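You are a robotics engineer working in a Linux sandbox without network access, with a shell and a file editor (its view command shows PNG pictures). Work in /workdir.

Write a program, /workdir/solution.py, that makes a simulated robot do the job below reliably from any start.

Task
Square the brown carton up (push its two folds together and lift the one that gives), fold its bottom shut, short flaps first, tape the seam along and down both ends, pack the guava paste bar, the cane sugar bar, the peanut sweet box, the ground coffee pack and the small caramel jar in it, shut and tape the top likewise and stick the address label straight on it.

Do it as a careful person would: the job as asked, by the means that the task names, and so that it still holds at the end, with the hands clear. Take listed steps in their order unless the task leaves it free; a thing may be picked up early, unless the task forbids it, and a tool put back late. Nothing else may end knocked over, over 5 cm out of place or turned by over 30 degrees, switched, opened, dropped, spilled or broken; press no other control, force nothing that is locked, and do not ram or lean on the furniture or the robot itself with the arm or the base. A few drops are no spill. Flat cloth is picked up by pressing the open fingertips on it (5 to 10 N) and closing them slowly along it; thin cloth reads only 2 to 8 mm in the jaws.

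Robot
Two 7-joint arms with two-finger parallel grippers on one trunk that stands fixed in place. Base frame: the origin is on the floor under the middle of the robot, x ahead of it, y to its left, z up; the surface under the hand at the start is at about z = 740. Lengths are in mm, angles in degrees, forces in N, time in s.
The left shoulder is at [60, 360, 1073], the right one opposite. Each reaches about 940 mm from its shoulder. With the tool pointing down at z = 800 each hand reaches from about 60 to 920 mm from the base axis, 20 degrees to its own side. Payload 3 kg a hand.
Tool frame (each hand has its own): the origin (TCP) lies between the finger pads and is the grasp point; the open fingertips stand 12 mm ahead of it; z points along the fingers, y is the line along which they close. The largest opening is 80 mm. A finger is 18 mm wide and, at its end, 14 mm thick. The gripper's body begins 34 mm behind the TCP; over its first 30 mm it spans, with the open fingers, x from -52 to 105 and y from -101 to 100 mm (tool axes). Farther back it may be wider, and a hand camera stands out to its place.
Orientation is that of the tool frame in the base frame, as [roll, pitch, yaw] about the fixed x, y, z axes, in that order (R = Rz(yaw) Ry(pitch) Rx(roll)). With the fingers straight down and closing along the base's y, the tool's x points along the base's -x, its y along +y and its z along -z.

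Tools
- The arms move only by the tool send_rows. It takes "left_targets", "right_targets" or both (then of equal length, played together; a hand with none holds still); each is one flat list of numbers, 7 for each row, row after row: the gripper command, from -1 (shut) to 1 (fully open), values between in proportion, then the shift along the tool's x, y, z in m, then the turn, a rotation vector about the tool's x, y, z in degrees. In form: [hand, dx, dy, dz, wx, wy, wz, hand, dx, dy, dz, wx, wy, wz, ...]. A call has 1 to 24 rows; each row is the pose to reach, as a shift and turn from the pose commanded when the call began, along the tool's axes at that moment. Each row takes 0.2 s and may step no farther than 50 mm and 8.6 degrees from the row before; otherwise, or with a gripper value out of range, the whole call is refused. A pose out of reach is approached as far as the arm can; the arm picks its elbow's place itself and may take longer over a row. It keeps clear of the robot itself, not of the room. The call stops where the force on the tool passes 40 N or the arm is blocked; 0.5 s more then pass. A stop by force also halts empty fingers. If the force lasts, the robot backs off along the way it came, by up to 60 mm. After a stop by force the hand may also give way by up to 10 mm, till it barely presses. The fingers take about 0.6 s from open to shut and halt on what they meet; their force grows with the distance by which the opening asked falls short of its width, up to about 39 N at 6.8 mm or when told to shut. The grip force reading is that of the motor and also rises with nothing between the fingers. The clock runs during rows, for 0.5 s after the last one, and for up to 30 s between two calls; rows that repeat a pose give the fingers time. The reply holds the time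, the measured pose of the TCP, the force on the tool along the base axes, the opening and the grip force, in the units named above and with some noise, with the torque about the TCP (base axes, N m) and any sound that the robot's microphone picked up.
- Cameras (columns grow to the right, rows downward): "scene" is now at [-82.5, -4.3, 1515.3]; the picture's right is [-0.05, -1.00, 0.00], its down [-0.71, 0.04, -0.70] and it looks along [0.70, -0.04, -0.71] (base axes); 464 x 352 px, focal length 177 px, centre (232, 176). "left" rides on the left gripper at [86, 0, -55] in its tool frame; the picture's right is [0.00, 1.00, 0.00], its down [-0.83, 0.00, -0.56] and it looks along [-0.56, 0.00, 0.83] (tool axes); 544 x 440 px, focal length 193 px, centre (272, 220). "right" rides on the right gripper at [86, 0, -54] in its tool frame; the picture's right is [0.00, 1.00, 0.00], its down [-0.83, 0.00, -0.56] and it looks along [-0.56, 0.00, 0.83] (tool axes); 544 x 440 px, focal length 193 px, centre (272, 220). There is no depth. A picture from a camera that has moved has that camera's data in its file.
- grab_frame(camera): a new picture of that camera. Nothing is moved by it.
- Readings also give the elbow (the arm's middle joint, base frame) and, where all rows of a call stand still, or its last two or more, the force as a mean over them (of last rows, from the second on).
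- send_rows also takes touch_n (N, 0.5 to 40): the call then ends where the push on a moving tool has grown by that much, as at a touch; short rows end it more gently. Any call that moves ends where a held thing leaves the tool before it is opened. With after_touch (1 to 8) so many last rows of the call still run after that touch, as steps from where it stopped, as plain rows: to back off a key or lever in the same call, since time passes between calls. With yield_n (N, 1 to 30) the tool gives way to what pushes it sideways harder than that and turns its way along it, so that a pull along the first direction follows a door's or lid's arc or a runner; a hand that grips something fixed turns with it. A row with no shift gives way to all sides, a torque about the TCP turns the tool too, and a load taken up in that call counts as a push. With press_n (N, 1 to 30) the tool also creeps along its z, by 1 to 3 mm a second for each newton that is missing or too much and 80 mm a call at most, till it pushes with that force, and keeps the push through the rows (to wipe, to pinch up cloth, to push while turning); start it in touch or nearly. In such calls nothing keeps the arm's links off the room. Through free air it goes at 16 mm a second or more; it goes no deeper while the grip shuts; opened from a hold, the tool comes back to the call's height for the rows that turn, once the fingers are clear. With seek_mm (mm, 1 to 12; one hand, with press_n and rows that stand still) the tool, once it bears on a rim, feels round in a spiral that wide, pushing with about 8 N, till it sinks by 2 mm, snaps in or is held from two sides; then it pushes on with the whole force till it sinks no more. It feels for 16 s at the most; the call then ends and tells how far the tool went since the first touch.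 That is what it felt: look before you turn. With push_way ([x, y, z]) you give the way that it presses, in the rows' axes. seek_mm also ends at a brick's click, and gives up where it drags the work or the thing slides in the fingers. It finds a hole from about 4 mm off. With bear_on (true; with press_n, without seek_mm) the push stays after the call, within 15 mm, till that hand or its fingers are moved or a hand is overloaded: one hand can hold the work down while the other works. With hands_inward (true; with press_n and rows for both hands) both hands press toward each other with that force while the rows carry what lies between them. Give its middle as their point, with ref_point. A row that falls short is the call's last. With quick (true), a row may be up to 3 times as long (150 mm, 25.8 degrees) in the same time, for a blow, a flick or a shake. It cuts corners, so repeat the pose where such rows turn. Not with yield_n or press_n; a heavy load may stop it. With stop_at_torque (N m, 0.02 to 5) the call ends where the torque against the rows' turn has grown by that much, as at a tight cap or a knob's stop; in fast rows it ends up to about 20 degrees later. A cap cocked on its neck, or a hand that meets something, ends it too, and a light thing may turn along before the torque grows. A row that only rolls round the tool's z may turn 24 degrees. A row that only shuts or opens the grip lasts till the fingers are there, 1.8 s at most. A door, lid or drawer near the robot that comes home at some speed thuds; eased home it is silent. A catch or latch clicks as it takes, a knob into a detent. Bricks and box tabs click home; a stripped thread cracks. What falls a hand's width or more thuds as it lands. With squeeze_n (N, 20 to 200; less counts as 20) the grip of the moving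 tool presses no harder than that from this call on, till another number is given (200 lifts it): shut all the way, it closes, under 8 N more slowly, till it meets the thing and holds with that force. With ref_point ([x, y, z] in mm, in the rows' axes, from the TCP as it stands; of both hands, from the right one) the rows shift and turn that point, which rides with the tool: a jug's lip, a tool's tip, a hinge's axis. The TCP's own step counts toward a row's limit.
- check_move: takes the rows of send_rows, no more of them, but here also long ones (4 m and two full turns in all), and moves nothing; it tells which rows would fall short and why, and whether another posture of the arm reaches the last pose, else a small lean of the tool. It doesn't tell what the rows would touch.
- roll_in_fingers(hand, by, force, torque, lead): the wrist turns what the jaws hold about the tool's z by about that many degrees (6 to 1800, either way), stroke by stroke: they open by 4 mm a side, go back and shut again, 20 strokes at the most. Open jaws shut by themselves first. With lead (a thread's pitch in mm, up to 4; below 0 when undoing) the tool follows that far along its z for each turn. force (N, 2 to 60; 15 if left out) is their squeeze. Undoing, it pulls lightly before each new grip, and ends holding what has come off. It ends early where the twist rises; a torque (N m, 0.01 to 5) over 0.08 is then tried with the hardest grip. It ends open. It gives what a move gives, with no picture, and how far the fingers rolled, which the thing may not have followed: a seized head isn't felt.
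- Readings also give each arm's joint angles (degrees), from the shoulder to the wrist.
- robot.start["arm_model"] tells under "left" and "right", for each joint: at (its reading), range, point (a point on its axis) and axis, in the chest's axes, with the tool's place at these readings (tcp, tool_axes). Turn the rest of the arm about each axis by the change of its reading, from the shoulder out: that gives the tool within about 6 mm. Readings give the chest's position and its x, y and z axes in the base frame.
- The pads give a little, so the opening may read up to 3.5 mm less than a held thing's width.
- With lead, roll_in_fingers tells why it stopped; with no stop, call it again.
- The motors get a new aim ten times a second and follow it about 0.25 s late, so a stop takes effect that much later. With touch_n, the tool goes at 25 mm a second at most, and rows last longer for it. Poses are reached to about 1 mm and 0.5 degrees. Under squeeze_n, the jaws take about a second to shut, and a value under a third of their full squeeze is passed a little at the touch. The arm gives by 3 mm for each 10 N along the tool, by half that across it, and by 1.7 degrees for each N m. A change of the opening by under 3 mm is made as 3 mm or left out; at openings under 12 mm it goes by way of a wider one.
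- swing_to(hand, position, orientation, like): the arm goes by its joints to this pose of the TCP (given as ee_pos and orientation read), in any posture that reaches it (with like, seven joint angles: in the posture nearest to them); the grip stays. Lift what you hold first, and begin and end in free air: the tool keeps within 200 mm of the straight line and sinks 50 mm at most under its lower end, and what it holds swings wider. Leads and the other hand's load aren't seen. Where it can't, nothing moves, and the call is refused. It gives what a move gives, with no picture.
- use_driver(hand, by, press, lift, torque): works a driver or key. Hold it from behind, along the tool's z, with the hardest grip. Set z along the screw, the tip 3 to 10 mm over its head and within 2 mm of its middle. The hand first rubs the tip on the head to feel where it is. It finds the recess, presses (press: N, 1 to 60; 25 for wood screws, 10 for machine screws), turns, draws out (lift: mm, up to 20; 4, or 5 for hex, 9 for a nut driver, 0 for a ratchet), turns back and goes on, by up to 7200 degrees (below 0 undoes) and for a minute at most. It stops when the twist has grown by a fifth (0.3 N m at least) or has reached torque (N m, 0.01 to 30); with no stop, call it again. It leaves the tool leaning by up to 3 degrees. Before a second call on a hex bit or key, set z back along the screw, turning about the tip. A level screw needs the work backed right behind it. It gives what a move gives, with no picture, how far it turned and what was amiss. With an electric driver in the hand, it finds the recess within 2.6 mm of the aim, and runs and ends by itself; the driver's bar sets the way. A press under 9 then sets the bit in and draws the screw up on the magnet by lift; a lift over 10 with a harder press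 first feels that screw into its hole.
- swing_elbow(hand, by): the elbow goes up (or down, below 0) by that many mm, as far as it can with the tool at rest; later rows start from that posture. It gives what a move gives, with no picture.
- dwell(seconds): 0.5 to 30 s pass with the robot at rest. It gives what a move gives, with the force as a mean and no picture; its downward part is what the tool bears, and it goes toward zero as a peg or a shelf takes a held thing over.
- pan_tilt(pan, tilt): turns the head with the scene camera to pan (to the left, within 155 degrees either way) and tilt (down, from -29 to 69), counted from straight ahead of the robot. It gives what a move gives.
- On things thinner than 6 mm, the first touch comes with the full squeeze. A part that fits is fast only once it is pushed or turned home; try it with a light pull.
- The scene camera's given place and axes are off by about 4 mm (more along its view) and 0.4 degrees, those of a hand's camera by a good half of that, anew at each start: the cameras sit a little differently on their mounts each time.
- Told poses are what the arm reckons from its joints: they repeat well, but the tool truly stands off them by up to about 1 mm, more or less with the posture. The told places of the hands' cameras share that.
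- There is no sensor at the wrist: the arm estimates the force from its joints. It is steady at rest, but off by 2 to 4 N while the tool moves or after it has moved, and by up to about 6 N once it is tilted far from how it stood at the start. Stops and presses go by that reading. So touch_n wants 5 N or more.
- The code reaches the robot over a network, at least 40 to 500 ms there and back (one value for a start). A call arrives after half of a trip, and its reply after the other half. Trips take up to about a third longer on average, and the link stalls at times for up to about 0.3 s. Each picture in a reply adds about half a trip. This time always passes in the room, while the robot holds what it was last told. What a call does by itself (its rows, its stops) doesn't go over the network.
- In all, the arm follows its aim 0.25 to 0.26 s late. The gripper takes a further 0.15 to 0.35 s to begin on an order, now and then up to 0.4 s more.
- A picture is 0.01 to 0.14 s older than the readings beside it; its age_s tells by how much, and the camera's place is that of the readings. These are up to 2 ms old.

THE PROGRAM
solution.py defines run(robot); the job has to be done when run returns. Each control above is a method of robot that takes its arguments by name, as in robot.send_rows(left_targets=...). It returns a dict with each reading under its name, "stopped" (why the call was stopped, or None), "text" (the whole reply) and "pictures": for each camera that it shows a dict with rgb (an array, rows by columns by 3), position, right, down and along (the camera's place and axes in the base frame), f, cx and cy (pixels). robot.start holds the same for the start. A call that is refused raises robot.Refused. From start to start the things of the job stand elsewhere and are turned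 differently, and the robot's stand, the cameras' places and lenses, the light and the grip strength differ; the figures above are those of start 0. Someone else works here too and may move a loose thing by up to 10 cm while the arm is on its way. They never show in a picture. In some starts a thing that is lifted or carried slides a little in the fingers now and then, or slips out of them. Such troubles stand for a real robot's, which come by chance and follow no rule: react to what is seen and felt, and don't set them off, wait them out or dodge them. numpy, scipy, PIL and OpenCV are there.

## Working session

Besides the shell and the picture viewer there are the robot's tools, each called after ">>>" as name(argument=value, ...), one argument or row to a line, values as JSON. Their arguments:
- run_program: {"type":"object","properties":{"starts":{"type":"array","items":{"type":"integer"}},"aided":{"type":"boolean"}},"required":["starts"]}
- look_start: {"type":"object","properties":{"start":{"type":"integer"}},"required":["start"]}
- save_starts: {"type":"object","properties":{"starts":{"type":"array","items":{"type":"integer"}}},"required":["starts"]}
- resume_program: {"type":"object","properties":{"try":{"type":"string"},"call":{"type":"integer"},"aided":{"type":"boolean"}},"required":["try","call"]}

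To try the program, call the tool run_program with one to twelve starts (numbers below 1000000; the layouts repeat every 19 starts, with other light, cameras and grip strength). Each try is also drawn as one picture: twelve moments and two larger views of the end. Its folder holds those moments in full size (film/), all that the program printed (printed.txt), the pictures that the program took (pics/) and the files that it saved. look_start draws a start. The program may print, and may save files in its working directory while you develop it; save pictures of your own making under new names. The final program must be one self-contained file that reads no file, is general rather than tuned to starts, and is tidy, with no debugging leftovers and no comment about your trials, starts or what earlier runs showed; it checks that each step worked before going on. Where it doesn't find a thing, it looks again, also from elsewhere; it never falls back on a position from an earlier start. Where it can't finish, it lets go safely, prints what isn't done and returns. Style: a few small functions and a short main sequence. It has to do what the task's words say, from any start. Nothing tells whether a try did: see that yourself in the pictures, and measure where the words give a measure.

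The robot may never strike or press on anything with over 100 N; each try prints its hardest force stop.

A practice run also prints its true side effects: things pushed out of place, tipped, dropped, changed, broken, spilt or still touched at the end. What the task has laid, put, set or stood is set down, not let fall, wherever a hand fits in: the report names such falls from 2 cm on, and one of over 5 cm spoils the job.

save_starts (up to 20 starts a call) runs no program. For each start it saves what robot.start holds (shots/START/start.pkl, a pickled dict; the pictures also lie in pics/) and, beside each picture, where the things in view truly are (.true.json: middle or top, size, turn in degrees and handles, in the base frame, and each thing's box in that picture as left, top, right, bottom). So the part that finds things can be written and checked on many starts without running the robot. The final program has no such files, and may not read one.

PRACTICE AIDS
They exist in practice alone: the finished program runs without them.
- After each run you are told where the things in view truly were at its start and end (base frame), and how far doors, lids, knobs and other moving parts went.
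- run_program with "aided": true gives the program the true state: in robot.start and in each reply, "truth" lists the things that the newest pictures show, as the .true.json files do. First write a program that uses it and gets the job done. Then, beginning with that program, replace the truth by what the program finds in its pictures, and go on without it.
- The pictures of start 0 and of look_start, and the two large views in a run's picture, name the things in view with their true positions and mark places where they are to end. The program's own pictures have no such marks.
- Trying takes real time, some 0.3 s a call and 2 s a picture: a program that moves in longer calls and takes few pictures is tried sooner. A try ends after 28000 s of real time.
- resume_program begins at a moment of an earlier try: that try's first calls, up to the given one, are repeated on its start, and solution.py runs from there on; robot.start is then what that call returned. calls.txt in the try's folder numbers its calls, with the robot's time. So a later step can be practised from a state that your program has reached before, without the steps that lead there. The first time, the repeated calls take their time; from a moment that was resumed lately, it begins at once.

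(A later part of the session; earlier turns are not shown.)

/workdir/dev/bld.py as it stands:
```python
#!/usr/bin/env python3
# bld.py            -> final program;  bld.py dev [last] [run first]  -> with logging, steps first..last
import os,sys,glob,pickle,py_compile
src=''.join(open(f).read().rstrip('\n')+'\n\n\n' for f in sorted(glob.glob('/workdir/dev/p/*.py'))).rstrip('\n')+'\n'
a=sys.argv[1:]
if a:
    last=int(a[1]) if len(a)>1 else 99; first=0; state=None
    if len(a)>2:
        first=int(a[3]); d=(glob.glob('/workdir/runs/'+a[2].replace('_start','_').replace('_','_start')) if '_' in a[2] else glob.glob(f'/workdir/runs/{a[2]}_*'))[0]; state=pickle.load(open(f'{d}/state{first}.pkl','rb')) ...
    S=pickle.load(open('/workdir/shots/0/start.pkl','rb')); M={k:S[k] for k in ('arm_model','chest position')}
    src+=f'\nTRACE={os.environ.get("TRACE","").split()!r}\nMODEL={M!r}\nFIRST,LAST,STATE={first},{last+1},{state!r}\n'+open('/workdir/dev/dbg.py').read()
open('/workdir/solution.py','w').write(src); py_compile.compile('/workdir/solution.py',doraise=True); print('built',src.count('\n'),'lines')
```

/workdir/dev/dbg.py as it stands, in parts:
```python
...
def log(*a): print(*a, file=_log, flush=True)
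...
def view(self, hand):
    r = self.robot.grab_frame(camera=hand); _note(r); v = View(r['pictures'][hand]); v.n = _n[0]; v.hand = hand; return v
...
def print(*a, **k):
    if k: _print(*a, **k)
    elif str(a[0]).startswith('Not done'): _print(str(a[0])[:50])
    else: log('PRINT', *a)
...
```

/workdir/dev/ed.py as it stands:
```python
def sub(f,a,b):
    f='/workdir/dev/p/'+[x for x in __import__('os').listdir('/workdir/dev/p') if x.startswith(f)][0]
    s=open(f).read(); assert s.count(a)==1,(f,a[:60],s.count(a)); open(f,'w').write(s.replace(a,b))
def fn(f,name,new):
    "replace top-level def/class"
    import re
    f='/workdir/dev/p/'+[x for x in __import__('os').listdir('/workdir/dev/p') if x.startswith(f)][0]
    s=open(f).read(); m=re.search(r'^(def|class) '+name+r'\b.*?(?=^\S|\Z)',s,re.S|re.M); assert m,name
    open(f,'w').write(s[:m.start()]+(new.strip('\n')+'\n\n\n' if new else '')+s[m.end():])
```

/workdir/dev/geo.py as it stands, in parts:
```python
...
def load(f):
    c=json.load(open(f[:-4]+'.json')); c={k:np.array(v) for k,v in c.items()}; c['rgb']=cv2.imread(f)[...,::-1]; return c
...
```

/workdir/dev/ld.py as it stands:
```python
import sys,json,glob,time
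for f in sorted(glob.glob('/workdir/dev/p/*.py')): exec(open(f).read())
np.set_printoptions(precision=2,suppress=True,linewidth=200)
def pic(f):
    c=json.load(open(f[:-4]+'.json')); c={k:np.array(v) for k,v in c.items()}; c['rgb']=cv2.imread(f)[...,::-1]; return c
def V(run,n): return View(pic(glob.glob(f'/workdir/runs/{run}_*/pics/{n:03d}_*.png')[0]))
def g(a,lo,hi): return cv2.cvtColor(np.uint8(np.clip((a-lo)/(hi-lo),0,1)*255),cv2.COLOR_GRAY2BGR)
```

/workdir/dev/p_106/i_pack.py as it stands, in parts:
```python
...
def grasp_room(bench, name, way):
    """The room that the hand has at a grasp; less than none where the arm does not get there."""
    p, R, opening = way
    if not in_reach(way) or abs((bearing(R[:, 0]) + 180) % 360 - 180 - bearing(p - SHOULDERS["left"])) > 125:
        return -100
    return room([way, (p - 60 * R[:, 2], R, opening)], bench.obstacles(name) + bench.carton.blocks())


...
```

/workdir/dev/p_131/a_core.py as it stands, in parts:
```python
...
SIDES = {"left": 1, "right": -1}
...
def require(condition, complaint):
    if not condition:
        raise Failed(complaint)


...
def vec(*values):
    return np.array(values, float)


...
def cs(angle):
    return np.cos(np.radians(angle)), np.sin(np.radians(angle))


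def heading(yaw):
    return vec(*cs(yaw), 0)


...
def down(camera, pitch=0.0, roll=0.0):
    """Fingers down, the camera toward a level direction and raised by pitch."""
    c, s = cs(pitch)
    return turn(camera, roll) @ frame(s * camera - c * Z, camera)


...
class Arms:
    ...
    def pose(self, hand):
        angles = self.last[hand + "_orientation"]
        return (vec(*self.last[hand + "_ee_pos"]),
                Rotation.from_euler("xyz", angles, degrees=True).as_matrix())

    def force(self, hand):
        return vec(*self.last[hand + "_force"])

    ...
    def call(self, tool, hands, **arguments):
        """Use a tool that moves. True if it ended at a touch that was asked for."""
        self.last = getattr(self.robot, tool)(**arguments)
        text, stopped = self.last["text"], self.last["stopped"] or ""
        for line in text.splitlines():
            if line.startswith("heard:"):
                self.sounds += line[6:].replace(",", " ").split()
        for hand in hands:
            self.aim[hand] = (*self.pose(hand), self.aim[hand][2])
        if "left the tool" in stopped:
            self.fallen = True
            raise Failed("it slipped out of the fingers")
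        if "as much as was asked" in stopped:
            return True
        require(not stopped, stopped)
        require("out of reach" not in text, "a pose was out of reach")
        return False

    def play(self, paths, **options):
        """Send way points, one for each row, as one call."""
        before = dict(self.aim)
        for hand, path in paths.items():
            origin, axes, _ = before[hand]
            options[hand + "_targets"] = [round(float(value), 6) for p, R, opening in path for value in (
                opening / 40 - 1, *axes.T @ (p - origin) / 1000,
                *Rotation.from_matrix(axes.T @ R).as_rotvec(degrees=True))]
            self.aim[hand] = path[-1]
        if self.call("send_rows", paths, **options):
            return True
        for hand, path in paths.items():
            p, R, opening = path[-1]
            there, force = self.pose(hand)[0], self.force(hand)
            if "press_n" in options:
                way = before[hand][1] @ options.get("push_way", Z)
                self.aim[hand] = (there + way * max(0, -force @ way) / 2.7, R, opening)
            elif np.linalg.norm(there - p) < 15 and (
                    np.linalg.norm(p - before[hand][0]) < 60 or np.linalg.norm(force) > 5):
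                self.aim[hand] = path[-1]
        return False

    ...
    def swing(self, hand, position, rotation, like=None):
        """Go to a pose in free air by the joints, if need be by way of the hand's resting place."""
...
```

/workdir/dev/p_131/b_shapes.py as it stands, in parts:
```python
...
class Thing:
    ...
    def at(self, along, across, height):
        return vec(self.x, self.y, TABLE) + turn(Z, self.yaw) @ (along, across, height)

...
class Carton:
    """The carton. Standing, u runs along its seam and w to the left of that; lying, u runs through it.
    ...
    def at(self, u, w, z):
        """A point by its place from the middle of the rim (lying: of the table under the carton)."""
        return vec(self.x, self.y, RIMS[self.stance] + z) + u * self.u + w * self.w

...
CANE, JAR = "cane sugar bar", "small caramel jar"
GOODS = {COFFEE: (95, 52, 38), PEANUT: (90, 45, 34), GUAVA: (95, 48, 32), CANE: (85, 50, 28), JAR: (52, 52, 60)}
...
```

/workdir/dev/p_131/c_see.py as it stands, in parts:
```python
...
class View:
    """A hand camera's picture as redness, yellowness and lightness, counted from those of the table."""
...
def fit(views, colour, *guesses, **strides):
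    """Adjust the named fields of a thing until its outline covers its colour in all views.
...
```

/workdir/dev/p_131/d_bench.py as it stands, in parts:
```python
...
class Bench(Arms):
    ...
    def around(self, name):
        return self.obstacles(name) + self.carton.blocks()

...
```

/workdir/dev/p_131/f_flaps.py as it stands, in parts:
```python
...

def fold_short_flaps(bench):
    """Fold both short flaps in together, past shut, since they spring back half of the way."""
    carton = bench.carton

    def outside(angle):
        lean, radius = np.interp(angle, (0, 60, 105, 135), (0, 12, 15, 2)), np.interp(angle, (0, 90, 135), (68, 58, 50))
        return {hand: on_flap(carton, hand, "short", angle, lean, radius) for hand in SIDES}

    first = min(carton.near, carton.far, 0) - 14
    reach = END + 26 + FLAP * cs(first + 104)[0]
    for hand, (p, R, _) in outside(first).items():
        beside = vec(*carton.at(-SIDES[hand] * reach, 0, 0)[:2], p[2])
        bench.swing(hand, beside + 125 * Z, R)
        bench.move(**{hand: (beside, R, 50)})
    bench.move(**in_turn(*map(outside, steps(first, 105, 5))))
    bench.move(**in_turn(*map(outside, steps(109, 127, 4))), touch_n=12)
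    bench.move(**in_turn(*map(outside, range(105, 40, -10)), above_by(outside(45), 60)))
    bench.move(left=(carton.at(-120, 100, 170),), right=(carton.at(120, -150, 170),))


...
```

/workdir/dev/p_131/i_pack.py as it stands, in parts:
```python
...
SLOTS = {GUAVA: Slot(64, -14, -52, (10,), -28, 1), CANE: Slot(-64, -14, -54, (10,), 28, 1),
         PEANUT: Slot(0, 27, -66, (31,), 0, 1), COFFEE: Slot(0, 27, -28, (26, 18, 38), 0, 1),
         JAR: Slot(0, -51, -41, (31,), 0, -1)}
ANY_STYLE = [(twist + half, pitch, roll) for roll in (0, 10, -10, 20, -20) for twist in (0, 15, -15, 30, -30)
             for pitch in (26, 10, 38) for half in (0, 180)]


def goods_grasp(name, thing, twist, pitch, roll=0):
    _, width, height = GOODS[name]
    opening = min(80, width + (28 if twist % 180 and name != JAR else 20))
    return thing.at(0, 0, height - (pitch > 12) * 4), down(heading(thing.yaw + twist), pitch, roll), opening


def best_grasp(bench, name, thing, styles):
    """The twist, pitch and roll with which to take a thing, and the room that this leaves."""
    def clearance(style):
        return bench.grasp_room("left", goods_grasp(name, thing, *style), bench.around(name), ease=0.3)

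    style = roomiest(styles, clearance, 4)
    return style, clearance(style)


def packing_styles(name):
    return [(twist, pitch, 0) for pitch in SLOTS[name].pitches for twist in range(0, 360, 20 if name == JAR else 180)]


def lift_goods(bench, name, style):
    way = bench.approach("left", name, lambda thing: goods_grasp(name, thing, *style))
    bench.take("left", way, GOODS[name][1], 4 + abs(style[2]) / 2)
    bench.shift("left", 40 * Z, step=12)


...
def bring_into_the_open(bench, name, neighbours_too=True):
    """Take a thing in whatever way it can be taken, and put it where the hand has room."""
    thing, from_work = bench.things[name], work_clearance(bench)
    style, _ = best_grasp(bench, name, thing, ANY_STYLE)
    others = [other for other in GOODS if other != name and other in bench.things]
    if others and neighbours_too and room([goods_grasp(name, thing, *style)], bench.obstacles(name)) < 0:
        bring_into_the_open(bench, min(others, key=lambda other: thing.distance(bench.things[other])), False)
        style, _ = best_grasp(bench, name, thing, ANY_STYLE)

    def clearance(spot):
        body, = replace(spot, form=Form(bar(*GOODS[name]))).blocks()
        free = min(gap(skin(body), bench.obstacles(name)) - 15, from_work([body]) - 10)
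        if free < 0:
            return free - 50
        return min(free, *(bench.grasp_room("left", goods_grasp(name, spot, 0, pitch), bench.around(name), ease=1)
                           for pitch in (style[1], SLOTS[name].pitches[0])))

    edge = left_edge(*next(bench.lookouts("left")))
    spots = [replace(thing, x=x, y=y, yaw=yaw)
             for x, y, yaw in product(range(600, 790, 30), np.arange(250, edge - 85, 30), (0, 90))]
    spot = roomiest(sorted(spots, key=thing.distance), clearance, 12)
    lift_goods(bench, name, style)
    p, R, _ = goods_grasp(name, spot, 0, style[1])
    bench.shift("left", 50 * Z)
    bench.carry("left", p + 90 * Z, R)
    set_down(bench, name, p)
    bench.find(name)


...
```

```bash
cd /workdir/dev; f=../runs/131_start131/log.txt; n=$(grep -n "STEP 14" $f | head -1 | cut -d: -f1); m=$(grep -n "STEP 15" $f | head -1 | cut -d: -f1); sed -n "$n,${m}p" $f | grep -v "FIT.*card\|measure_carton\|let_go\|park>\|PRINT\|bbf=" | cut -c1-150
```

```text
STEP 14 pack the peanut sweet box n=300 t=610
  305 t617 lookouts>swing l[620 330 1100] F[0 0 -1] w59.8 q[7 1 -4 113 0 66 3]
FIT 306 peanut s 0.98 826 440 65 | err 5.0 1.8 0.8 tilt 0
  307 t620 approach>swing l[798 379 972] F[0 -3 -2] w59.8 q[12 34 -10 89 -31 49 -92]
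  308 t622 approach>approach l[797 379 881] F[0 -2 0] w64.8
FIT 309 peanut s 1.00 822 436 65 | err 1.0 -2.2 0.8 tilt 0
FELT room peanut 7
  310 t624 lift_goods>take l[814 418 804] F[0 -2 -1] w64.8
  311 t626 lift_goods>take l[822 435 770] F[0 -3 -1] w64.8
  312 t628 take>grip l[822 435 770] F[0 -2 -1] w45.0
  313 t629 pack>lift_goods l[821 435 810] F[-1 -4 -2] w45.0
  314 t631 pack l[800 434 960] F[0 -2 -3] w45.0
  315 t633 pack>swing l[640 257 1000] F[0 -3 -2] w45.0 q[30 17 -12 108 -28 68 -59]
  316 t634 pack l[644 141 995] F[1 -1 -1] w5.3 heard: thud stopped in row 4 (left hand): the held thing left the tool; the commanded pose is now the m
FAIL 14 pack the peanut sweet box Failed it slipped out of the fingers @ pack>move><genexpr>>play>call>call
STEP 14 pack the peanut sweet box n=331 t=658
  336 t665 lookouts>swing l[620 330 1100] F[1 -1 -2] w30.1 q[16 1 -13 113 0 66 3]
FIT 337 peanut s 0.99 591 201 6 | err -1.0 -0.2 -1.0 tilt 180
  339 t673 approach>swing l[656 247 963] F[1 -2 -2] w30.1 q[-2 35 7 84 20 91 36]
  340 t674 approach>approach l[655 248 873] F[1 -1 -2] w72.5
FIT 341 peanut s 1.00 592 202 6 | err 0.0 1.2 -1.4 tilt 180
FELT room peanut 5
  342 t676 lift_goods>take l[612 216 802] F[1 -2 -1] w72.5
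  343 t678 lift_goods>take l[605 210 788] F[1 -1 -2] w72.5 stopped in row 7 (left hand): the force on the tool changed by as much as was asked; the co
FAIL 14 pack the peanut sweet box Failed something is in the way of the fingers @ pack>bring_into_the_open>lift_goods>take>require
STEP 14 pack the peanut sweet box n=358 t=701
  363 t709 lookouts>swing l[620 330 1100] F[1 -1 0] w72.5 q[-3 1 6 113 0 66 3]
FIT 364 peanut s 0.99 590 201 6 | err -0.8 0.2 -1.0 tilt 180
  366 t714 approach>swing l[645 263 961] F[1 -1 -1] w72.5 q[-5 30 6 94 26 84 25]
  367 t715 approach>approach l[644 263 870] F[1 -1 -2] w72.5
FIT 368 peanut s 0.99 591 201 6 | err 0.2 0.2 -0.6 tilt 180
FELT room peanut 14
  369 t717 lift_goods>take l[608 220 801] F[0 -1 -1] w72.5
  370 t719 lift_goods>take l[592 200 770] F[2 -1 -1] w72.5
  371 t722 take>grip l[591 201 771] F[1 -1 3] w47.1
  372 t723 bring_into_the_open>lift_goods l[591 201 810] F[1 -1 -4] w46.5
  373 t724 pack>bring_into_the_open l[592 201 861] F[2 -2 -4] w46.5
  374 t728 bring_into_the_open>carry l[600 340 861] F[0 -2 -1] w46.5
  375 t729 bring_into_the_open>set_down l[600 340 830] F[-1 -3 -2] w46.5
  376 t732 set_down>lower l[600 341 772] F[-1 -1 3] w45.0
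  377 t735 set_down>grip l[600 341 772] F[-1 -3 -1] w54.9
  378 t736 bring_into_the_open>set_down l[599 339 970] F[-2 0 -2] w54.9
  379 t739 lookouts>swing l[620 330 1101] F[1 -2 -2] w54.9 q[0 1 3 113 0 66 3]
FIT 380 peanut s 1.00 602 348 -89 | err 1.8 1.8 0.6 tilt 180
  381 t741 approach>swing l[601 414 972] F[2 0 -2] w54.9 q[-23 11 9 121 33 60 57]
  382 t742 approach>approach l[601 415 882] F[0 -2 -1] w64.8
FIT 383 peanut s 1.00 599 346 -90 | err -0.8 0.2 -0.2 tilt 180
FELT room peanut 7
  384 t744 lift_goods>take l[600 368 804] F[2 -2 -1] w64.8
  385 t746 lift_goods>take l[599 346 769] F[1 -1 -1] w64.8
  386 t748 take>grip l[600 346 770] F[1 -1 -1] w45.0
  387 t750 pack>lift_goods l[599 346 810] F[1 0 -3] w45.0
  388 t751 pack l[599 346 959] F[2 1 -3] w45.0
  389 t755 pack>swing l[640 259 1000] F[-1 -3 -2] w45.0 q[30 17 -13 108 -28 68 -59]
  390 t757 pack l[646 -2 989] F[1 -1 -2] w45.0
  391 t759 pack>set_down l[648 -1 838] F[0 -3 -2] w45.0
  392 t762 set_down>lower l[648 -1 794] F[0 -1 1] w45.0 stopped in row 12 (left hand): the force on the tool changed by as much as was asked; the comm
  393 t763 set_down>lower l[648 -2 794] F[0 0 1] w45.0 stopped in row 3 (left hand): the force on the tool changed by as much as was asked; the comman
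FAIL 14 pack the peanut sweet box Failed something is under it @ pack>set_down>require
  404 t785 carry>swing l[600 346 1200] F[1 0 -3] w45.0 q[18 -3 -27 105 29 84 76]
STEP 14 pack the peanut sweet box n=415 t=805
  420 t812 lookouts>swing l[620 330 1100] F[0 -1 0] w64.8 q[18 1 -15 113 0 66 3]
FIT 421 peanut s 1.00 600 341 -89 | err 0.5 0.2 0.8 tilt 180
  422 t815 approach>swing l[600 408 971] F[1 -2 -2] w64.8 q[-22 10 9 122 34 60 57]
  423 t816 approach>approach l[599 408 882] F[2 -2 -1] w64.8
FIT 424 peanut s 1.00 598 342 -90 | err -1.5 1.2 -0.2 tilt 180
FELT room peanut 8
  425 t818 lift_goods>take l[599 363 805] F[2 -1 1] w64.8
  426 t820 lift_goods>take l[599 343 769] F[0 -1 -2] w64.8
  427 t822 take>grip l[599 343 770] F[0 -1 -2] w45.0
  428 t824 pack>lift_goods l[599 343 809] F[2 -2 -3] w45.0
  429 t825 pack l[598 343 959] F[2 -1 -4] w45.0
  430 t829 pack>swing l[640 264 1000] F[-1 -2 -2] w45.0 q[30 17 -14 108 -28 67 -60]
  431 t831 pack l[637 5 989] F[0 -3 -2] w45.0
  432 t833 pack>set_down l[637 7 838] F[-1 -2 -2] w45.0
  433 t836 set_down>lower l[637 5 777] F[-1 -3 -3] w45.0
  434 t838 set_down>grip l[637 5 777] F[0 -3 -2] w54.9
  435 t840 pack>set_down l[637 5 976] F[0 -4 -2] w54.9
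STEP 15 pack the ground coffee pack n=435 t=840
```

```bash
cd /workdir/dev; grep "FIT.*card.*upright" ../runs/131_start131/log.txt | cut -c1-110; cat > t41.py <<'EOF'
import re,glob,sys,numpy as np
np.set_printoptions(precision=1,suppress=True,linewidth=200)
for f in sorted(glob.glob(f'/workdir/runs/{sys.argv[1]}_*/log.txt')):
    E=[];step=0
    for l in open(f):
        if l.startswith('STEP'): step=int(l.split()[1])
        m=re.match(r'FIT \d+ card (\S+) upright (\S+) (\S+) (\S+) c(\d+).*true in \[(\S+) (\S+) \S+ yaw (\S+) .*lw=(\d+)',l)
        if m and 11<=step<=16:
            s,x,y,yaw,c,tx,ty,tyaw,lw=map(float,m.groups()); a=np.radians(yaw); d=np.array([x-tx,y-ty])
            E.append((d@[np.cos(a),np.sin(a)],d@[-np.sin(a),np.cos(a)],yaw-(tyaw-180)))
    E=np.array(E); print(f.split('/')[-2],'u',E[:,0],'w',E[:,1].mean().round(1),'yaw',E[:,2].mean().round(1))
EOF
python3 t41.py 131
```

```text
FIT 208 card 0.98 upright 614 -17 -91.7 c92 flaps [3 -2 2 2] | true in [687 -23 949] yaw 90.0 bw [700 -18 792]
FIT 219 card 0.98 upright 630 -25 -45.5 c94 flaps [0 -1 4 -2] | true in [631 -30 748] yaw 135.0 bw [688 35 793
FIT 228 card 0.98 upright 630 -24 -45.8 c94 flaps [2 -5 -58 -44] | true in [632 -27 748] yaw 135.0 bw [690 38 
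FIT 236 card 0.99 upright 633 -22 -48.1 c92 flaps [-51 -47 -57 -45] | true in [634 -25 748] yaw 132.0 bw [694 
FIT 240 card 0.99 upright 633 -22 -48.3 c92 flaps [-52 -46 -57 -45] | true in [634 -25 748] yaw 132.0 bw [694 
FIT 283 card 0.99 upright 629 -22 -45.3 c92 flaps [-52 -46 -56 -46] | true in [629 -25 748] yaw 135.0 bw [686 
FIT 303 card 0.99 upright 629 -23 -45.3 c92 flaps [-52 -46 -56 -46] | true in [629 -25 748] yaw 135.0 bw [686 
FIT 330 card 0.99 upright 629 -22 -45.5 c92 flaps [-51 -46 -56 -46] | true in [629 -25 748] yaw 135.0 bw [686 
FIT 334 card 0.99 upright 630 -22 -45.5 c93 flaps [-52 -46 -56 -46] | true in [629 -25 748] yaw 135.0 bw [686 
FIT 357 card 0.98 upright 628 -21 -45.5 c93 flaps [-50 -48 -43 -46] | true in [629 -25 748] yaw 135.0 bw [686 
FIT 361 card 0.98 upright 628 -21 -45.5 c93 flaps [-50 -47 -43 -46] | true in [629 -25 748] yaw 135.0 bw [686 
FIT 414 card 0.98 upright 620 -16 -37.6 c92 flaps [-50 -46 -56 -44] | true in [621 -18 748] yaw 142.0 bw [670 
FIT 418 card 0.99 upright 621 -16 -37.4 c92 flaps [-51 -46 -56 -44] | true in [621 -18 748] yaw 142.0 bw [670 
FIT 438 card 0.98 upright 621 -16 -37.4 c92 flaps [-51 -46 -56 -44] | true in [621 -18 748] yaw 142.0 bw [670 
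FIT 458 card 0.99 upright 621 -16 -37.4 c92 flaps [-52 -46 -56 -44] | true in [621 -18 748] yaw 142.0 bw [670 
FIT 478 card 0.98 upright 621 -16 -37.4 c92 flaps [-52 -45 -56 -44] | true in [621 -18 748] yaw 142.0 bw [670 
FIT 491 card 0.98 upright 618 -16 -38.9 c93 flaps [64 64 -56 -44] | true in [620 -18 748] yaw 142.0 bw [670 53
FIT 509 card 0.98 upright 619 -13 -38.1 c92 flaps [91 82 35 53] | true in [620 -18 748] yaw 142.0 bw [668 56 7
FIT 524 card 0.98 upright 626 -29 -43.2 c92 flaps [78 80 35 52] | true in [620 -18 748] yaw 142.0 bw [682 34 7
FIT 576 card 0.98 upright 626 -30 -43.4 c92 flaps [90 78 106 78] | true in [620 -18 748] yaw 142.0 bw [682 34 
131_start120 u [2.1 2.1 2.9 2.9 2.9 2.9] w 4.0 yaw -0.2
131_start121 u [-5.4 -4.7 -4.7 -4.7 -4.6 -4.6 -4.6 -5.4] w 4.1 yaw 0.2
131_start122 u [1.4 2.1 3.1 2.9 2.3 2.3 2.3 1.5] w 2.2 yaw -0.2
131_start123 u [-1.4 -1.4  0.  -0.7  0.   0.  -0.7 -0.7 -0.7 -0.7  0.   0. ] w 0.7 yaw -0.4
131_start124 u [-3.6 -3.6 -2.1 -1.4 -2.8 -2.8] w 3.6 yaw -0.4
131_start125 u [-4.2 -4.2 -3.6 -3.6 -3.6 -3.6 -3.6 -4.2] w -0.4 yaw -0.2
131_start126 u [1.4 1.4 1.4 1.4 0.8 0.8] w 1.2 yaw -0.2
131_start127 u [-2.3 -2.3 -1.4 -2.2 -1.4 -1.4 -1.4 -1.4 -1.4 -0.7 -0.7 -0.8 -1.4 -1.4 -0.7 -0.7 -0.7 -0.7] w 4.6 yaw -0.4
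131_start128 u [0.7 0.7 0.7 1.4 0.7 0.7] w 0.4 yaw -0.4
131_start129 u [1.5 1.5 3.6 3.6 3.6 3.6] w 0.7 yaw -1.0
131_start130 u [3.5 2.8 3.6 3.6 3.6 2.8] w 2.1 yaw -0.4
131_start131 u [-2.9 -2.9 -2.1 -1.4 -2.1 -1.4 -3.6 -3.6 -2.  -1.2 -1.2 -1.2] w 1.7 yaw -0.1
```

```bash
cd /workdir/dev; s(){ f=../runs/131_start$1/log.txt; n=$(grep -n "^FAIL $2" $f | sed -n "${5:-1}p" | cut -d: -f1); sed -n "$((n-$3)),$((n+$4))p" $f | grep -v "measure_carton>\|let_go\|park>\|PRINT" | cut -c1-210; echo; }; s 127 7 16 18 2; s 130 4 9 22; s 121 17 8 16; s 124 17 8 2
```

```text
  158 t315 approach>swing r[585 -270 976] F[2 -1 -1] w39.8 q[43 -2 -35 146 -19 10 -157]
  159 t316 approach>approach r[586 -269 886] F[0 0 2] w39.8
FIT 160 tape gun 0.87 584 -267 1 | err 0.8 3.2 -0.4 tilt 0
FELT room tape g 22
  161 t318 hold_gun>take r[616 -267 806] F[1 -2 1] w39.8
  162 t320 hold_gun>take r[634 -266 769] F[0 0 1] w39.8
  163 t322 take>grip r[634 -266 768] F[-1 -1 1] w21.8
  164 t324 tape_shut>take_gun r[634 -266 798] F[0 -1 -6] w21.8
  165 t326 tape_shut>take_gun r[634 -265 929] F[1 -2 -6] w21.8
  166 t331 tape_shut>tape_far_end r[779 -265 1084] F[0 -2 -7] w21.8
  167 t334 tape_far_end>swing r[895 -226 1050] F[-1 -1 -7] w21.8 q[-27 68 54 56 33 55 -36]
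  168 t336 tape_far_end>hold_down l[570 39 1002] F[0 -1 0] w79.8
  169 t338 tape_far_end>hold_down l[571 38 952] F[-1 -3 11] w79.5
  170 t341 hold_down>press l[571 38 942] F[-5 1 28] w79.0
  171 t344 tape_shut>tape_far_end r[889 -221 946] F[1 -1 -5] w21.8
  172 t347 g>feel_wall r[850 -190 945] F[0 -1 -6] w21.8
FAIL 7 tape the bottom Failed the roller finds no wall @ tape_shut>tape_far_end>g>feel_wall>require
    bbf=90 fbf=90 lbf=90 lw=88 rbf=90
  179 t359 carry>swing r[633 -266 1200] F[0 -2 -4] w21.8 q[11 -10 -1 120 -6 45 -167]

FIT 54 card 0.98 bottom up 617 -15 -46.2 c82 flaps [0 1 2 -3] | true in [623 -26 921] yaw 135.0 bw [543 -65 876] lw=80
STEP 4 spread the long bottom flaps n=55 t=112
  56 t114 spread>swing l[671 80 1131] F[0 0 0] w50.0 q[7 26 19 75 3 85 -112]
  57 t117 spread>swing r[562 -112 1132] F[2 -1 -1] w28.1 q[20 -6 5 120 5 55 -21]
  58 t122 spread_long_flaps>spread l[733 79 922] F[0 -4 6] w50.0 r[499 -111 941] F[2 1 4] w50.0
  59 t125 spread_long_flaps>spread l[676 64 1116] F[0 0 0] w50.0 r[484 -88 1121] F[1 0 -1] w50.0
FIT 62 card 0.97 bottom up 617 -14 -45.5 c84 flaps [2 1 -58 -12] | true in [621 -18 921] yaw 134.0 bw [546 -64 876] bbf=-44 fbf=-55 lw=83
FAIL 4 spread the long bottom flaps Failed the long flaps do not stay spread @ spread_long_flaps>require
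    bbf=-44 fbf=-55 lw=83
FIT 77 card 0.97 bottom up 617 -12 -46.2 c84 flaps [0 1 -56 -11] | true in [621 -18 921] yaw 134.0 bw [546 -64 876] bbf=-44 fbf=-55 lw=83
STEP 4 spread the long bottom flaps n=78 t=152
  79 t155 spread>swing l[670 85 1130] F[-1 -1 2] w50.0 q[9 25 16 75 4 85 -113]
  80 t157 spread>swing r[563 -112 1132] F[2 -1 -2] w50.0 q[21 -6 5 120 5 55 -21]
  81 t163 spread_long_flaps>spread l[732 84 921] F[0 -2 8] w50.0 r[501 -110 941] F[3 2 3] w50.0
  82 t165 spread_long_flaps>spread l[674 69 1118] F[0 0 1] w50.0 r[486 -87 1123] F[1 0 -1] w50.0
FIT 85 card 0.98 bottom up 618 -12 -46.6 c85 flaps [0 2 -58 -46] | true in [620 -17 921] yaw 134.0 bw [546 -65 876] bbf=-46 btf=1 fbf=-58 lw=84
STEP 5 fold the short bottom flaps n=86 t=169

FIT 369 card 0.98 upright 626 65 -39.8 c92 flaps [-50 -48 -43 -45] | true in [628 59 748] yaw 140.0 bw [679 130 792] bbf=90 btf=-43 fbf=90 ftf=-44 lbf=90 ltf=-49 lw=88 rbf=90 rtf=-50
  371 t723 fold_short_flaps>swing l[462 201 1001] F[-1 1 -1] w61.8 q[17 -14 5 146 2 49 -19]
  372 t725 shut_short_flaps>fold_short_flaps l[461 201 876] F[-2 -1 -1] w49.8
  373 t727 fold_short_flaps>swing r[789 -72 1000] F[1 0 3] w50.1 q[21 54 2 46 -1 80 -118]
  374 t728 shut_short_flaps>fold_short_flaps r[790 -71 877] F[0 -1 2] w50.1
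  375 t730 shut_short_flaps>fold_short_flaps l[474 193 876] F[-2 1 1] w49.8 r[778 -61 877] F[2 -1 2] w50.1 stopped in row 2 (left hand): the force on the tool passed its limit at 40 N (the readings are from aft
FAIL 17 fold the short top flaps Failed stopped in row 2 (left hand): the force on the tool passed its limit at 40 N (the readings are from after the stop); the commanded pose is now the measured one @ shut_sho
    bbf=90 btf=-43 fbf=90 ftf=-44 lbf=90 ltf=-38 lw=88 rbf=90 rtf=-47
FIT 389 card 0.98 upright 625 65 -39.8 c92 flaps [-48 -36 -44 -45] | true in [627 60 748] yaw 140.0 bw [678 131 792] bbf=90 btf=-43 fbf=90 ftf=-44 lbf=90 ltf=-38 lw=88 rbf=90 rtf=-47
STEP 17 fold the short top flaps n=390 t=758

FIT 343 card 0.99 upright 628 -28 -44.0 c92 flaps [-52 -52 -55 -48] | true in [627 -32 748] yaw 136.0 bw [683 36 792] bbf=90 btf=-54 fbf=90 ftf=-44 lbf=90 ltf=-49 lw=88 rbf=90 rtf=-50
  345 t695 fold_short_flaps>swing l[472 121 998] F[0 0 0] w62.0 q[26 -7 4 138 1 48 -14]
  346 t696 shut_short_flaps>fold_short_flaps l[472 122 874] F[0 -2 0] w50.0
  347 t699 fold_short_flaps>swing r[782 -177 998] F[-1 0 2] w50.2 q[12 40 3 70 -2 70 -121]
  348 t700 shut_short_flaps>fold_short_flaps r[782 -177 874] F[-1 2 1] w50.2
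  349 t701 shut_short_flaps>fold_short_flaps l[483 112 874] F[2 -1 1] w50.0 r[772 -164 875] F[-1 1 3] w50.2 stopped in row 2 (left hand): the force on the tool passed its limit at 40 N (the readings are from af
FAIL 17 fold the short top flaps Failed stopped in row 2 (left hand): the force on the tool passed its limit at 40 N (the readings are from after the stop); the commanded pose is now the measured one @ shut_sho
    bbf=90 btf=-54 fbf=90 ftf=-44 lbf=90 ltf=-38 lw=88 rbf=90 rtf=-50
```

```bash
cd /workdir/dev; f=../runs/131_start123/log.txt; n=$(grep -n "^STEP 2 " $f | head -1 | cut -d: -f1);m=$(grep -n "^STEP 3 " $f | head -1 | cut -d: -f1); sed -n "$n,${m}p" $f | grep -v "measure_carton>\|let_go\|park>\|PRINT\|slide_flat\|lookouts" | cut -c1-165; cat t26.py | head -30
```

```text
STEP 2 square the carton up n=22 t=32
FIT 23 card 0.99 lying 708 42 0.0 c2 flaps [0 0 0 0] | true in [665 125 828] yaw -90.0 bw [710 -45 752] lw=2
FIT 31 card 0.99 lying 589 24 0.0 c2 flaps [0 0 0 0] | true in [545 109 828] yaw -90.0 bw [591 -61 752] lw=2
  33 t49 open_out>swing l[589 250 914] F[0 1 0] w58.9 q[6 12 6 129 -2 39 -77]
  34 t50 open_out>swing r[577 -170 925] F[1 -1 0] w60.0 q[14 22 5 109 2 69 -24]
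  35 t52 square_up>open_out l[589 250 784] F[2 -1 1] w49.9 r[577 -170 797] F[0 0 1] w80.0
  36 t53 square_up>open_out l[589 250 754] F[-1 0 0] w49.9 r[577 -171 766] F[1 -1 0] w80.0
  37 t55 square_up>open_out l[588 239 753] F[0 0 -1] w49.9 r[577 -159 766] F[1 -1 -1] w80.0
  38 t57 open_out>press r[579 -145 764] F[1 -25 -1] w80.0
  39 t59 open_out>rub r[578 -142 772] F[2 -26 -2] w80.0
  40 t60 open_out>rub r[578 -141 784] F[1 -26 -1] w80.0
  41 t62 open_out>rub r[578 -137 805] F[1 -24 1] w80.0
  42 t64 open_out>rub r[578 -130 831] F[-1 -20 4] w80.0
  43 t66 open_out>rub r[578 -121 854] F[0 -12 4] w80.0
  44 t71 square_up>open_out l[590 272 762] F[-7 27 17] w49.9 r[580 -24 925] F[-1 -22 17] w80.0
  45 t73 square_up>open_out l[590 267 758] F[0 2 0] w49.9 r[578 -11 920] F[0 -3 0] w80.0 stopped in row 7 (right hand): the force on the tool passed its limit at 40 
FAIL 2 square the carton up Failed stopped in row 7 (right hand): the force on the tool passed its limit at 40 N (the readings are from after the stop); the commande
    bbf=2 lw=87
STEP 2 square the carton up n=56 t=94
FIT 59 card 0.99 lying 578 36 -2.1 c24 flaps [0 0 0 0] | true in [536 118 828] yaw -93.0 bw [574 -40 814] bbf=1 lw=24
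  61 t102 open_out>swing l[586 255 914] F[0 0 0] w49.9 q[3 11 8 130 -3 39 -78]
  62 t104 open_out>swing r[559 -151 980] F[1 0 -1] w80.0 q[12 16 10 109 3 74 -19]
  63 t105 square_up>open_out l[586 254 783] F[-1 -2 0] w49.9 r[560 -150 850] F[0 0 -1] w80.0
  64 t107 square_up>open_out l[586 255 754] F[0 0 0] w49.9 r[560 -150 820] F[1 -1 0] w80.0
  65 t108 square_up>open_out l[586 244 753] F[-2 4 -1] w49.9 r[560 -139 820] F[1 -3 -1] w80.0
  66 t110 open_out>press r[562 -133 821] F[2 -18 6] w80.0
  67 t112 open_out>rub r[562 -120 847] F[1 -11 4] w80.0
  68 t117 square_up>open_out l[588 276 761] F[-6 26 16] w49.9 r[568 -22 918] F[1 -20 13] w80.0
  69 t120 square_up>open_out l[590 280 763] F[1 2 3] w49.9 r[571 -12 919] F[1 -2 -1] w80.0 stopped in row 7 (left hand): the force on the tool passed its limit at 40
FAIL 2 square the carton up Failed stopped in row 7 (left hand): the force on the tool passed its limit at 40 N (the readings are from after the stop); the commanded
    bbf=1 lw=76
STEP 2 square the carton up n=80 t=140
FIT 83 card 0.99 lying 575 65 -3.4 c25 flaps [0 0 0 0] | true in [534 146 828] yaw -94.0 bw [569 -11 816] bbf=1 lw=25
  85 t148 open_out>swing l[588 282 914] F[1 1 0] w49.9 q[5 11 4 130 -1 39 -84]
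  86 t150 open_out>swing r[552 -121 982] F[0 0 1] w80.0 q[12 16 13 109 4 74 -15]
  87 t152 square_up>open_out l[587 283 784] F[0 0 0] w49.9 r[551 -121 852] F[-1 0 0] w80.0
  88 t153 square_up>open_out l[588 283 753] F[-1 0 -1] w49.9 r[552 -121 822] F[0 0 1] w80.0
  89 t154 square_up>open_out l[587 272 753] F[0 2 -1] w49.9 r[552 -110 822] F[0 -3 0] w80.0
  90 t156 open_out>rub r[554 -95 846] F[0 -10 3] w80.0
  91 t162 square_up>open_out l[591 300 760] F[-1 15 13] w49.9 r[561 10 915] F[1 -10 5] w80.0
  92 t164 square_up>open_out l[591 301 759] F[0 18 12] w49.9 r[562 25 918] F[1 -11 10] w80.0
  93 t166 open_out>press r[562 26 918] F[-1 -12 19] w80.0
  94 t167 square_up>overbend l[589 309 769] F[-1 0 -2] w49.9
  95 t171 square_up>overbend l[598 444 1040] F[0 0 -1] w49.9
  96 t173 square_up>overbend r[564 80 908] F[0 1 12] w80.0
  97 t176 square_up>overbend r[565 118 869] F[-2 -4 4] w80.0
  98 t179 overbend>press r[566 119 868] F[-4 -7 20] w80.0
  99 t183 square_up>overbend r[556 -43 905] F[1 0 3] w80.0
  100 t185 square_up>overbend r[555 -41 1064] F[0 1 -1] w80.0
FIT 103 card 0.99 lying 577 90 -1.9 c68 flaps [0 0 0 0] | true in [531 125 828] yaw -92.0 bw [573 59 903] bbf=1 ltf=1 lw=68
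STEP 3 stand it bottom up n=104 t=189
from ld import *
import pickle
ims=[]
for f in sys.argv[1:]:
    ps,g0,out,tr=pickle.load(open(f,'rb')); row=[]
    for p in ps:
        v=View(p); c=Carton(**out); im=np.ascontiguousarray(p['rgb'][...,::-1])[:v.tints.shape[0]].copy()
        e=g(v.evidence('card'),-1,1)
        m=outline(im.shape[:2],[v.project(corners(b)) for b in c.blocks()])
        for i in (im,e): cv2.drawContours(i,cv2.findContours(m,cv2.RETR_LIST,cv2.CHAIN_APPROX_NONE)[0],-1,(0,255,0),1)
        row+= [im[:,100:444],e[:,100:444]]
    ims.append(np.hstack(row))
h=min(i.shape[1] for i in ims); cv2.imwrite('/tmp/a.png',np.vstack([i[:,:h] for i in ims]))
```

```bash
cd /workdir/dev; python3 t26.py ../runs/131_start130/fit062.pkl
```

```text
(no output)
```

View /tmp/a.png

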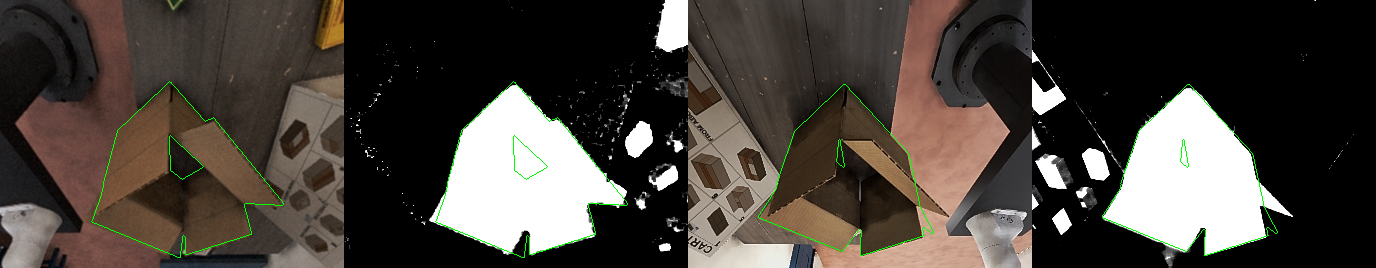

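```bash
cd /workdir/dev; cat > e4.py <<'EOF'
from ed import sub,fn
sub('f_','''        lean, radius = np.interp(angle, (0, 60, 105, 135), (0, 12, 15, 2)), np.interp(angle, (0, 90, 135), (68, 58, 50))
''','''        lean = np.interp(angle, (0, 60, 105, 135), (0, 12, 15, 2))
        radius = np.interp(angle, (-60, 0, 90, 135), (79, 68, 58, 50))
''') if 0 else None
sub('e_','''        lean, radius = np.interp(angle, (0, 60, 105, 135), (0, 12, 15, 2)), np.interp(angle, (0, 90, 135), (68, 58, 50))
''','x') if 0 else None
import os
f=[x for x in sorted(os.listdir('p')) if 'def fold_short_flaps' in open('p/'+x).read()][0]
sub(f,'''        lean, radius = np.interp(angle, (0, 60, 105, 135), (0, 12, 15, 2)), np.interp(angle, (0, 90, 135), (68, 58, 50))
''','''        lean = np.interp(angle, (0, 60, 105, 135), (0, 12, 15, 2))
        radius = np.interp(angle, (-60, 0, 90, 135), (79, 68, 58, 50))
''')
sub('a_','''        require("out of reach" not in text, "a pose was out of reach")
''','')
sub('a_','''            there, force = self.pose(hand)[0], self.force(hand)
            if "press_n" in options:
''','''            (there, axes), force = self.pose(hand), self.force(hand)
            if "out of reach" in self.last["text"]:
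                require(np.linalg.norm(there - p) < 8 and np.trace(axes.T @ R) > 2.995, "a pose was out of reach")
            elif "press_n" in options:
''')
sub('i_','''ANY_STYLE = [(twist + half, pitch, roll) for roll in (0, 10, -10, 20, -20) for twist in (0, 15, -15, 30, -30)
             for pitch in (26, 10, 38) for half in (0, 180)]
''','''Style = namedtuple("Style", "twist pitch roll by_its_end", defaults=(0, False))
ANY_STYLE = [Style(twist + half, pitch, roll, by_its_end)
             for roll, by_its_end in ((0, False), (0, True), (10, False), (-10, False), (20, False), (-20, False))
             for twist in (0, 15, -15, 30, -30) for pitch in (26, 10, 38) for half in (0, 180)]
''')
fn('i_','goods_grasp','''
def goods_grasp(name, thing, style):
    (length, width, height), (twist, pitch, roll, by_its_end) = GOODS[name], style
    along = by_its_end * np.sign(cs(twist)[0]) * (18 - length / 2)
    opening = min(80, width + (28 if twist % 180 and name != JAR else 20))
    return thing.at(along, 0, height - (pitch > 12) * 4), down(heading(thing.yaw + twist), pitch, roll), opening
''')
s=open('p/i_pack.py').read()
s=s.replace('goods_grasp(name, thing, *style)','goods_grasp(name, thing, style)').replace('The twist, pitch and roll with which','The style in which')
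s=s.replace('return [(twist, pitch, 0) for pitch in SLOTS[name].pitches for twist in range(0, 360, 20 if name == JAR else 180)]','return [Style(twist, pitch) for pitch in SLOTS[name].pitches\n            for twist in range(0, 360, 20 if name == JAR else 180)]')
s=s.replace('abs(style[2])','abs(style.roll)')
s=s.replace('''        return min(free, *(bench.grasp_room("left", goods_grasp(name, spot, 0, pitch), bench.around(name), ease=1)
                           for pitch in (style[1], SLOTS[name].pitches[0])))
''','''        return min(free, *(bench.grasp_room("left", goods_grasp(name, spot, way), bench.around(name), ease=1)
                           for way in (level, packing_styles(name)[0])))
''')
s=s.replace('''        style, _ = best_grasp(bench, name, thing, ANY_STYLE)

    def clearance(spot)''','''        style, _ = best_grasp(bench, name, thing, ANY_STYLE)
    level = style._replace(twist=0, roll=0)

    def clearance(spot)''')
s=s.replace('goods_grasp(name, spot, 0, style[1])','goods_grasp(name, spot, level)').replace('style[1]','style.pitch')
open('p/i_pack.py','w').write(s)
EOF
python3 e4.py; sed -n 1,105p p/i_pack.py | grep -n "style" | cut -c1-160
cat > t42.py <<'EOF'
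from ld import *
import pickle,re
def one(views,c,stay):
    gs=[c,*(replace(c,**{f:0}) for f in stay)]
    return fit(views,'card',*gs,x=12,y=12,yaw=6,corner=8,near=16,far=16,left=16,right=16)
def two(views,c,stay):
    c,_=fit(views,'card',c,x=12,y=12,yaw=6,corner=8)
    return one(views,c,stay)
for f in sys.argv[1:]:
    ps,g0,out,tr=pickle.load(open(f,'rb')); c=Carton(**g0)
    if c.stance=='lying' or not (c.left==-50 or c.near==-50): continue
    views=[View(p) for p in ps]; stay=[k for k in('near','far','left','right') if g0[k]==-50]
    t=time.time(); o,s=two(views,c,stay); a=Carton(**out)
    d=[getattr(o,k)-getattr(a,k) for k in('x','y','yaw','corner','near','far','left','right')]
    print(f.split('/')[-2:],np.round(d,1),round(s,2),round(time.time()-t,1),'*'*(max(map(abs,d))>5))
EOF
python3 t42.py ../runs/131_start1{30,31,21,28}/fit*.pkl
```

```text
14:def goods_grasp(name, thing, style):
15:    (length, width, height), (twist, pitch, roll, by_its_end) = GOODS[name], style
21:def best_grasp(bench, name, thing, styles):
22:    """The style in which to take a thing, and the room that this leaves."""
23:    def clearance(style):
24:        return bench.grasp_room("left", goods_grasp(name, thing, style), bench.around(name), ease=0.3)
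26:    style = roomiest(styles, clearance, 4)
27:    return style, clearance(style)
30:def packing_styles(name):
35:def lift_goods(bench, name, style):
36:    way = bench.approach("left", name, lambda thing: goods_grasp(name, thing, style))
37:    bench.take("left", way, GOODS[name][1], 4 + abs(style.roll) / 2)
61:    style, _ = best_grasp(bench, name, thing, ANY_STYLE)
63:    if others and neighbours_too and room([goods_grasp(name, thing, style)], bench.obstacles(name)) < 0:
65:        style, _ = best_grasp(bench, name, thing, ANY_STYLE)
66:    level = style._replace(twist=0, roll=0)
74:                           for way in (level, packing_styles(name)[0])))
80:    lift_goods(bench, name, style)
98:    if best_grasp(bench, name, bench.things[name], packing_styles(name))[1] < 1:
100:    style, _ = best_grasp(bench, name, bench.things[name], packing_styles(name))
101:    lift_goods(bench, name, style)
102:    p, R = carton.at(slot.u, slot.w, slot.z), down(slot.facing * carton.w, style.pitch, slot.facing * slot.roll)
104:    bench.swing("left", vec(640, carton.y + 280, 1000), down(Y, style.pitch))
['131_start130', 'fit062.pkl'] [  0.8   1.5  -0.8   0.5   0.5   1.    1.5 -31.5] 0.98 1.1 *
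['131_start130', 'fit085.pkl'] [0. 0. 0. 0. 0. 0. 0. 0.] 0.98 1.0 
['131_start130', 'fit224.pkl'] [-0.8  0.   0.4 -0.8  0.   0.5  0.   0.5] 0.99 1.2 
['131_start130', 'fit232.pkl'] [-1.1  0.4 -0.2  0.2  1.  -0.5 -1.   0. ] 0.99 0.8 
['131_start131', 'fit062.pkl'] [ 0.   0.  -0.2  0.   0.5 -0.5  0.   0. ] 0.97 0.7 
['131_start131', 'fit228.pkl'] [ 1.9  1.9  0.  -0.8 -1.   0.   3.  -1.5] 0.98 1.1 
['131_start131', 'fit236.pkl'] [ 0.4 -0.8 -0.2  0.5 -1.   1.   0.   0.5] 0.99 0.9 
['131_start131', 'fit361.pkl'] [0. 0. 0. 0. 0. 0. 0. 0.] 0.98 0.5 
['131_start131', 'fit414.pkl'] [0. 0. 0. 0. 0. 0. 0. 0.] 0.98 0.7 
['131_start121', 'fit081.pkl'] [ 0.   0.4  0.   0.   0.   0.   0.  -0.5] 0.98 0.7 Traceback (most recent call last):
  File "/workdir/dev/t42.py", line 15, in <module>
    print(f.split('/')[-2:],np.round(d,1),round(s,2),round(time.time()-t,1),'*'*(max(map(abs,d))>5))
                                                                            ~~~^^~~~~~~~~~~~~~~~~~~
TypeError: can't multiply sequence by non-int of type 'numpy.bool'
```

```bash
cd /workdir/dev; cat > e5.py <<'EOF'
from ed import sub,fn
sub('d_','''        carton = replace(self.carton, **expected)
        guesses = [carton, *(replace(carton, yaw=carton.yaw + angle) for angle in turns),
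                   *(replace(carton, **{flap: getattr(self.carton, flap)}) for flap in expected
                     if expected[flap] * getattr(self.carton, flap) < -100)]
        bends = {} if carton.stance == "lying" else dict(near=16, far=16, left=16, right=16)
        for height in (1190, 1250):
            for hand, side in SIDES.items():
                self.swing(hand, vec(600, carton.y + 220 * side, height), down(side * Y, -22))
            seen, share = fit([self.view(hand) for hand in SIDES], "card", *guesses, x=12, y=12, yaw=6, corner=8, **bends)
''','''        before, pose = self.carton, dict(x=12, y=12, yaw=6, corner=8)
        bends = {} if before.stance == "lying" else dict(near=16, far=16, left=16, right=16)
        for height in (1190, 1250):
            for hand, side in SIDES.items():
                self.swing(hand, vec(600, before.y + 220 * side, height), down(side * Y, -22))
            views = [self.view(hand) for hand in SIDES]
            guess = fit(views, "card", replace(before, **expected), **pose)[0] if expected else before
            turned = [replace(guess, yaw=guess.yaw + angle) for angle in turns]
            stayed = [replace(guess, **{flap: getattr(before, flap)}) for flap in expected
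                      if expected[flap] * getattr(before, flap) < -100]
            seen, share = fit(views, "card", guess, *turned, *stayed, **pose, **bends)
''')
EOF
python3 e5.py; sed -i 's/    if colour == .card.:$/    if colour == "card" and "near" not in strides and out.stance != "lying": return out, share\n&/' dbg.py; grep -n '"near" not in' dbg.py; grep -n "STEP 14" ../runs/131_start127/log.txt | head -3; ls ../runs/131_start127/state14*; sed -i 's/state=pickle.load(open(f.{d}\/state{first}.pkl.,.rb.))/state=pickle.load(open(f"{d}\/state{a[3]}.pkl","rb"))/; s/first=int(a\[3\])/first=int(a[3].split("_")[0])/' bld.py; ./bld.py dev 17 131_127 14_381
```

```text
40:    if colour == "card" and "near" not in strides and out.stance != "lying": return out, share
364:STEP 14 pack the peanut sweet box n=353 t=706
392:STEP 14 pack the peanut sweet box n=381 t=757
417:STEP 14 pack the peanut sweet box n=407 t=816
../runs/131_start127/state14.pkl
../runs/131_start127/state14_381.pkl
../runs/131_start127/state14_407.pkl
../runs/131_start127/state14_433.pkl
../runs/131_start127/state14_459.pkl
../runs/131_start127/state14_485.pkl
../runs/131_start127/state14_511.pkl
../runs/131_start127/state14_537.pkl
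resume 131_start127 call 381
built 1674 lines
```

>>> resume_program(
  try="131_start127",
  call=381,
  aided=true,
)

```text
start 127: the program ran to its end; ended at 1290 s after 312 calls; force stops 10, the hardest at 62 N; side effects: gift guava on the floor; gift sugar was dropped, not set down; picture: runs/132_start127/film.png
truly, at the start (base frame, mm): guava paste bar middle [599.0, 365.0, 756.0], turned -108.0 degrees; brown carton inside top [665.0, 125.0, 828.0], turned -90.0 degrees; cane sugar bar middle [688.0, 309.0, 754.0], turned -69.0 degrees; peanut sweet box middle [890.0, 330.0, 757.0], turned -9.0 degrees; ground coffee pack middle [736.0, 512.0, 759.0], turned 178.0 degrees; small caramel jar middle [615.0, 477.0, 770.0], turned -46.0 degrees; address label middle [695.0, -435.0, 815.0], turned -90.0 degrees; brown carton left bottom flap middle [620.0, 160.0, 749.0], turned to 0.0 degrees (shut 90.0, open 0.0); brown carton front bottom flap middle [616.0, 125.0, 742.0], turned to 0.0 degrees (shut 90.0, open 0.0); brown carton back bottom flap middle [616.0, -45.0, 752.0], turned to 0.0 degrees (shut 90.0, open 0.0); brown carton left wall middle [710.0, 160.0, 749.0], turned to 2.0 degrees (shut 90.0, open 0.0)
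truly, at the end (base frame, mm): brown carton middle [843.0, -136.0, 876.0], turned 6.0 degrees; guava paste bar middle [245.0, 227.0, 23.0], turned 119.0 degrees; brown carton inside top [834.0, -50.0, 921.0], turned 6.0 degrees; cane sugar bar middle [583.0, 32.0, 754.0], turned 46.0 degrees; peanut sweet box middle [778.0, 419.0, 757.0], turned 92.0 degrees; ground coffee pack middle [736.0, 512.0, 759.0], turned 178.0 degrees; small caramel jar middle [615.0, 477.0, 770.0], turned -46.0 degrees; address label middle [695.0, -435.0, 815.0], turned -90.0 degrees; brown carton front bottom flap middle [840.0, -105.0, 958.0], turned to 45.3 degrees (shut 90.0, open 0.0); brown carton left bottom flap middle [757.0, -58.0, 925.0], turned to 87.5 degrees (shut 90.0, open 0.0); label feeder middle [721.0, -435.0, 777.0], turned -90.0 degrees; red tape gun middle [751.0, -223.0, 789.0], turned 32.0 degrees; brown carton left wall middle [714.0, -62.0, 876.0], turned to 89.3 degrees (shut 90.0, open 0.0); brown carton back bottom flap middle [830.0, 3.0, 953.0], turned to 52.8 degrees (shut 90.0, open 0.0); brown carton back wall middle [827.0, 37.0, 876.0], turned to 90.7 degrees (shut 90.0, open 0.0); brown carton left top flap middle [714.0, -62.0, 787.0], turned to 0.0 degrees (shut 90.0, open 0.0)
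truly, parts that move: brown carton left bottom flap turns from 90 (shut) to 0 (open) degrees: 0 at the start, 0 to 125.6 on the way, 87.5 at the end; brown carton front bottom flap turns from 90 (shut) to 0 (open) degrees: 0 at the start, -109.6 to 90.3 on the way, 45.3 at the end; brown carton back bottom flap turns from 90 (shut) to 0 (open) degrees: 0 at the start, -89.7 to 90.3 on the way, 52.8 at the end; brown carton left wall turns from 90 (shut) to 0 (open) degrees: 2 at the start, 2 to 135 on the way, 89.3 at the end; brown carton left top flap turns from 90 (shut) to 0 (open) degrees: 0 at the start, 0 to 0 on the way, 0 at the end; brown carton back wall turns from 90 (shut) to 0 (open) degrees: 178 at the start, 45 to 178 on the way, 90.7 at the end; brown carton back top flap turns from 90 (shut) to 0 (open) degrees: 0 at the start, -6.1 to 1.9 on the way, 0.7 at the end; brown carton front top flap turns from 90 (shut) to 0 (open) degrees: 0 at the start, -0.5 to 6.9 on the way, 1.1 at the end
Not done: pack the peanut sweet box; pack the grou
```

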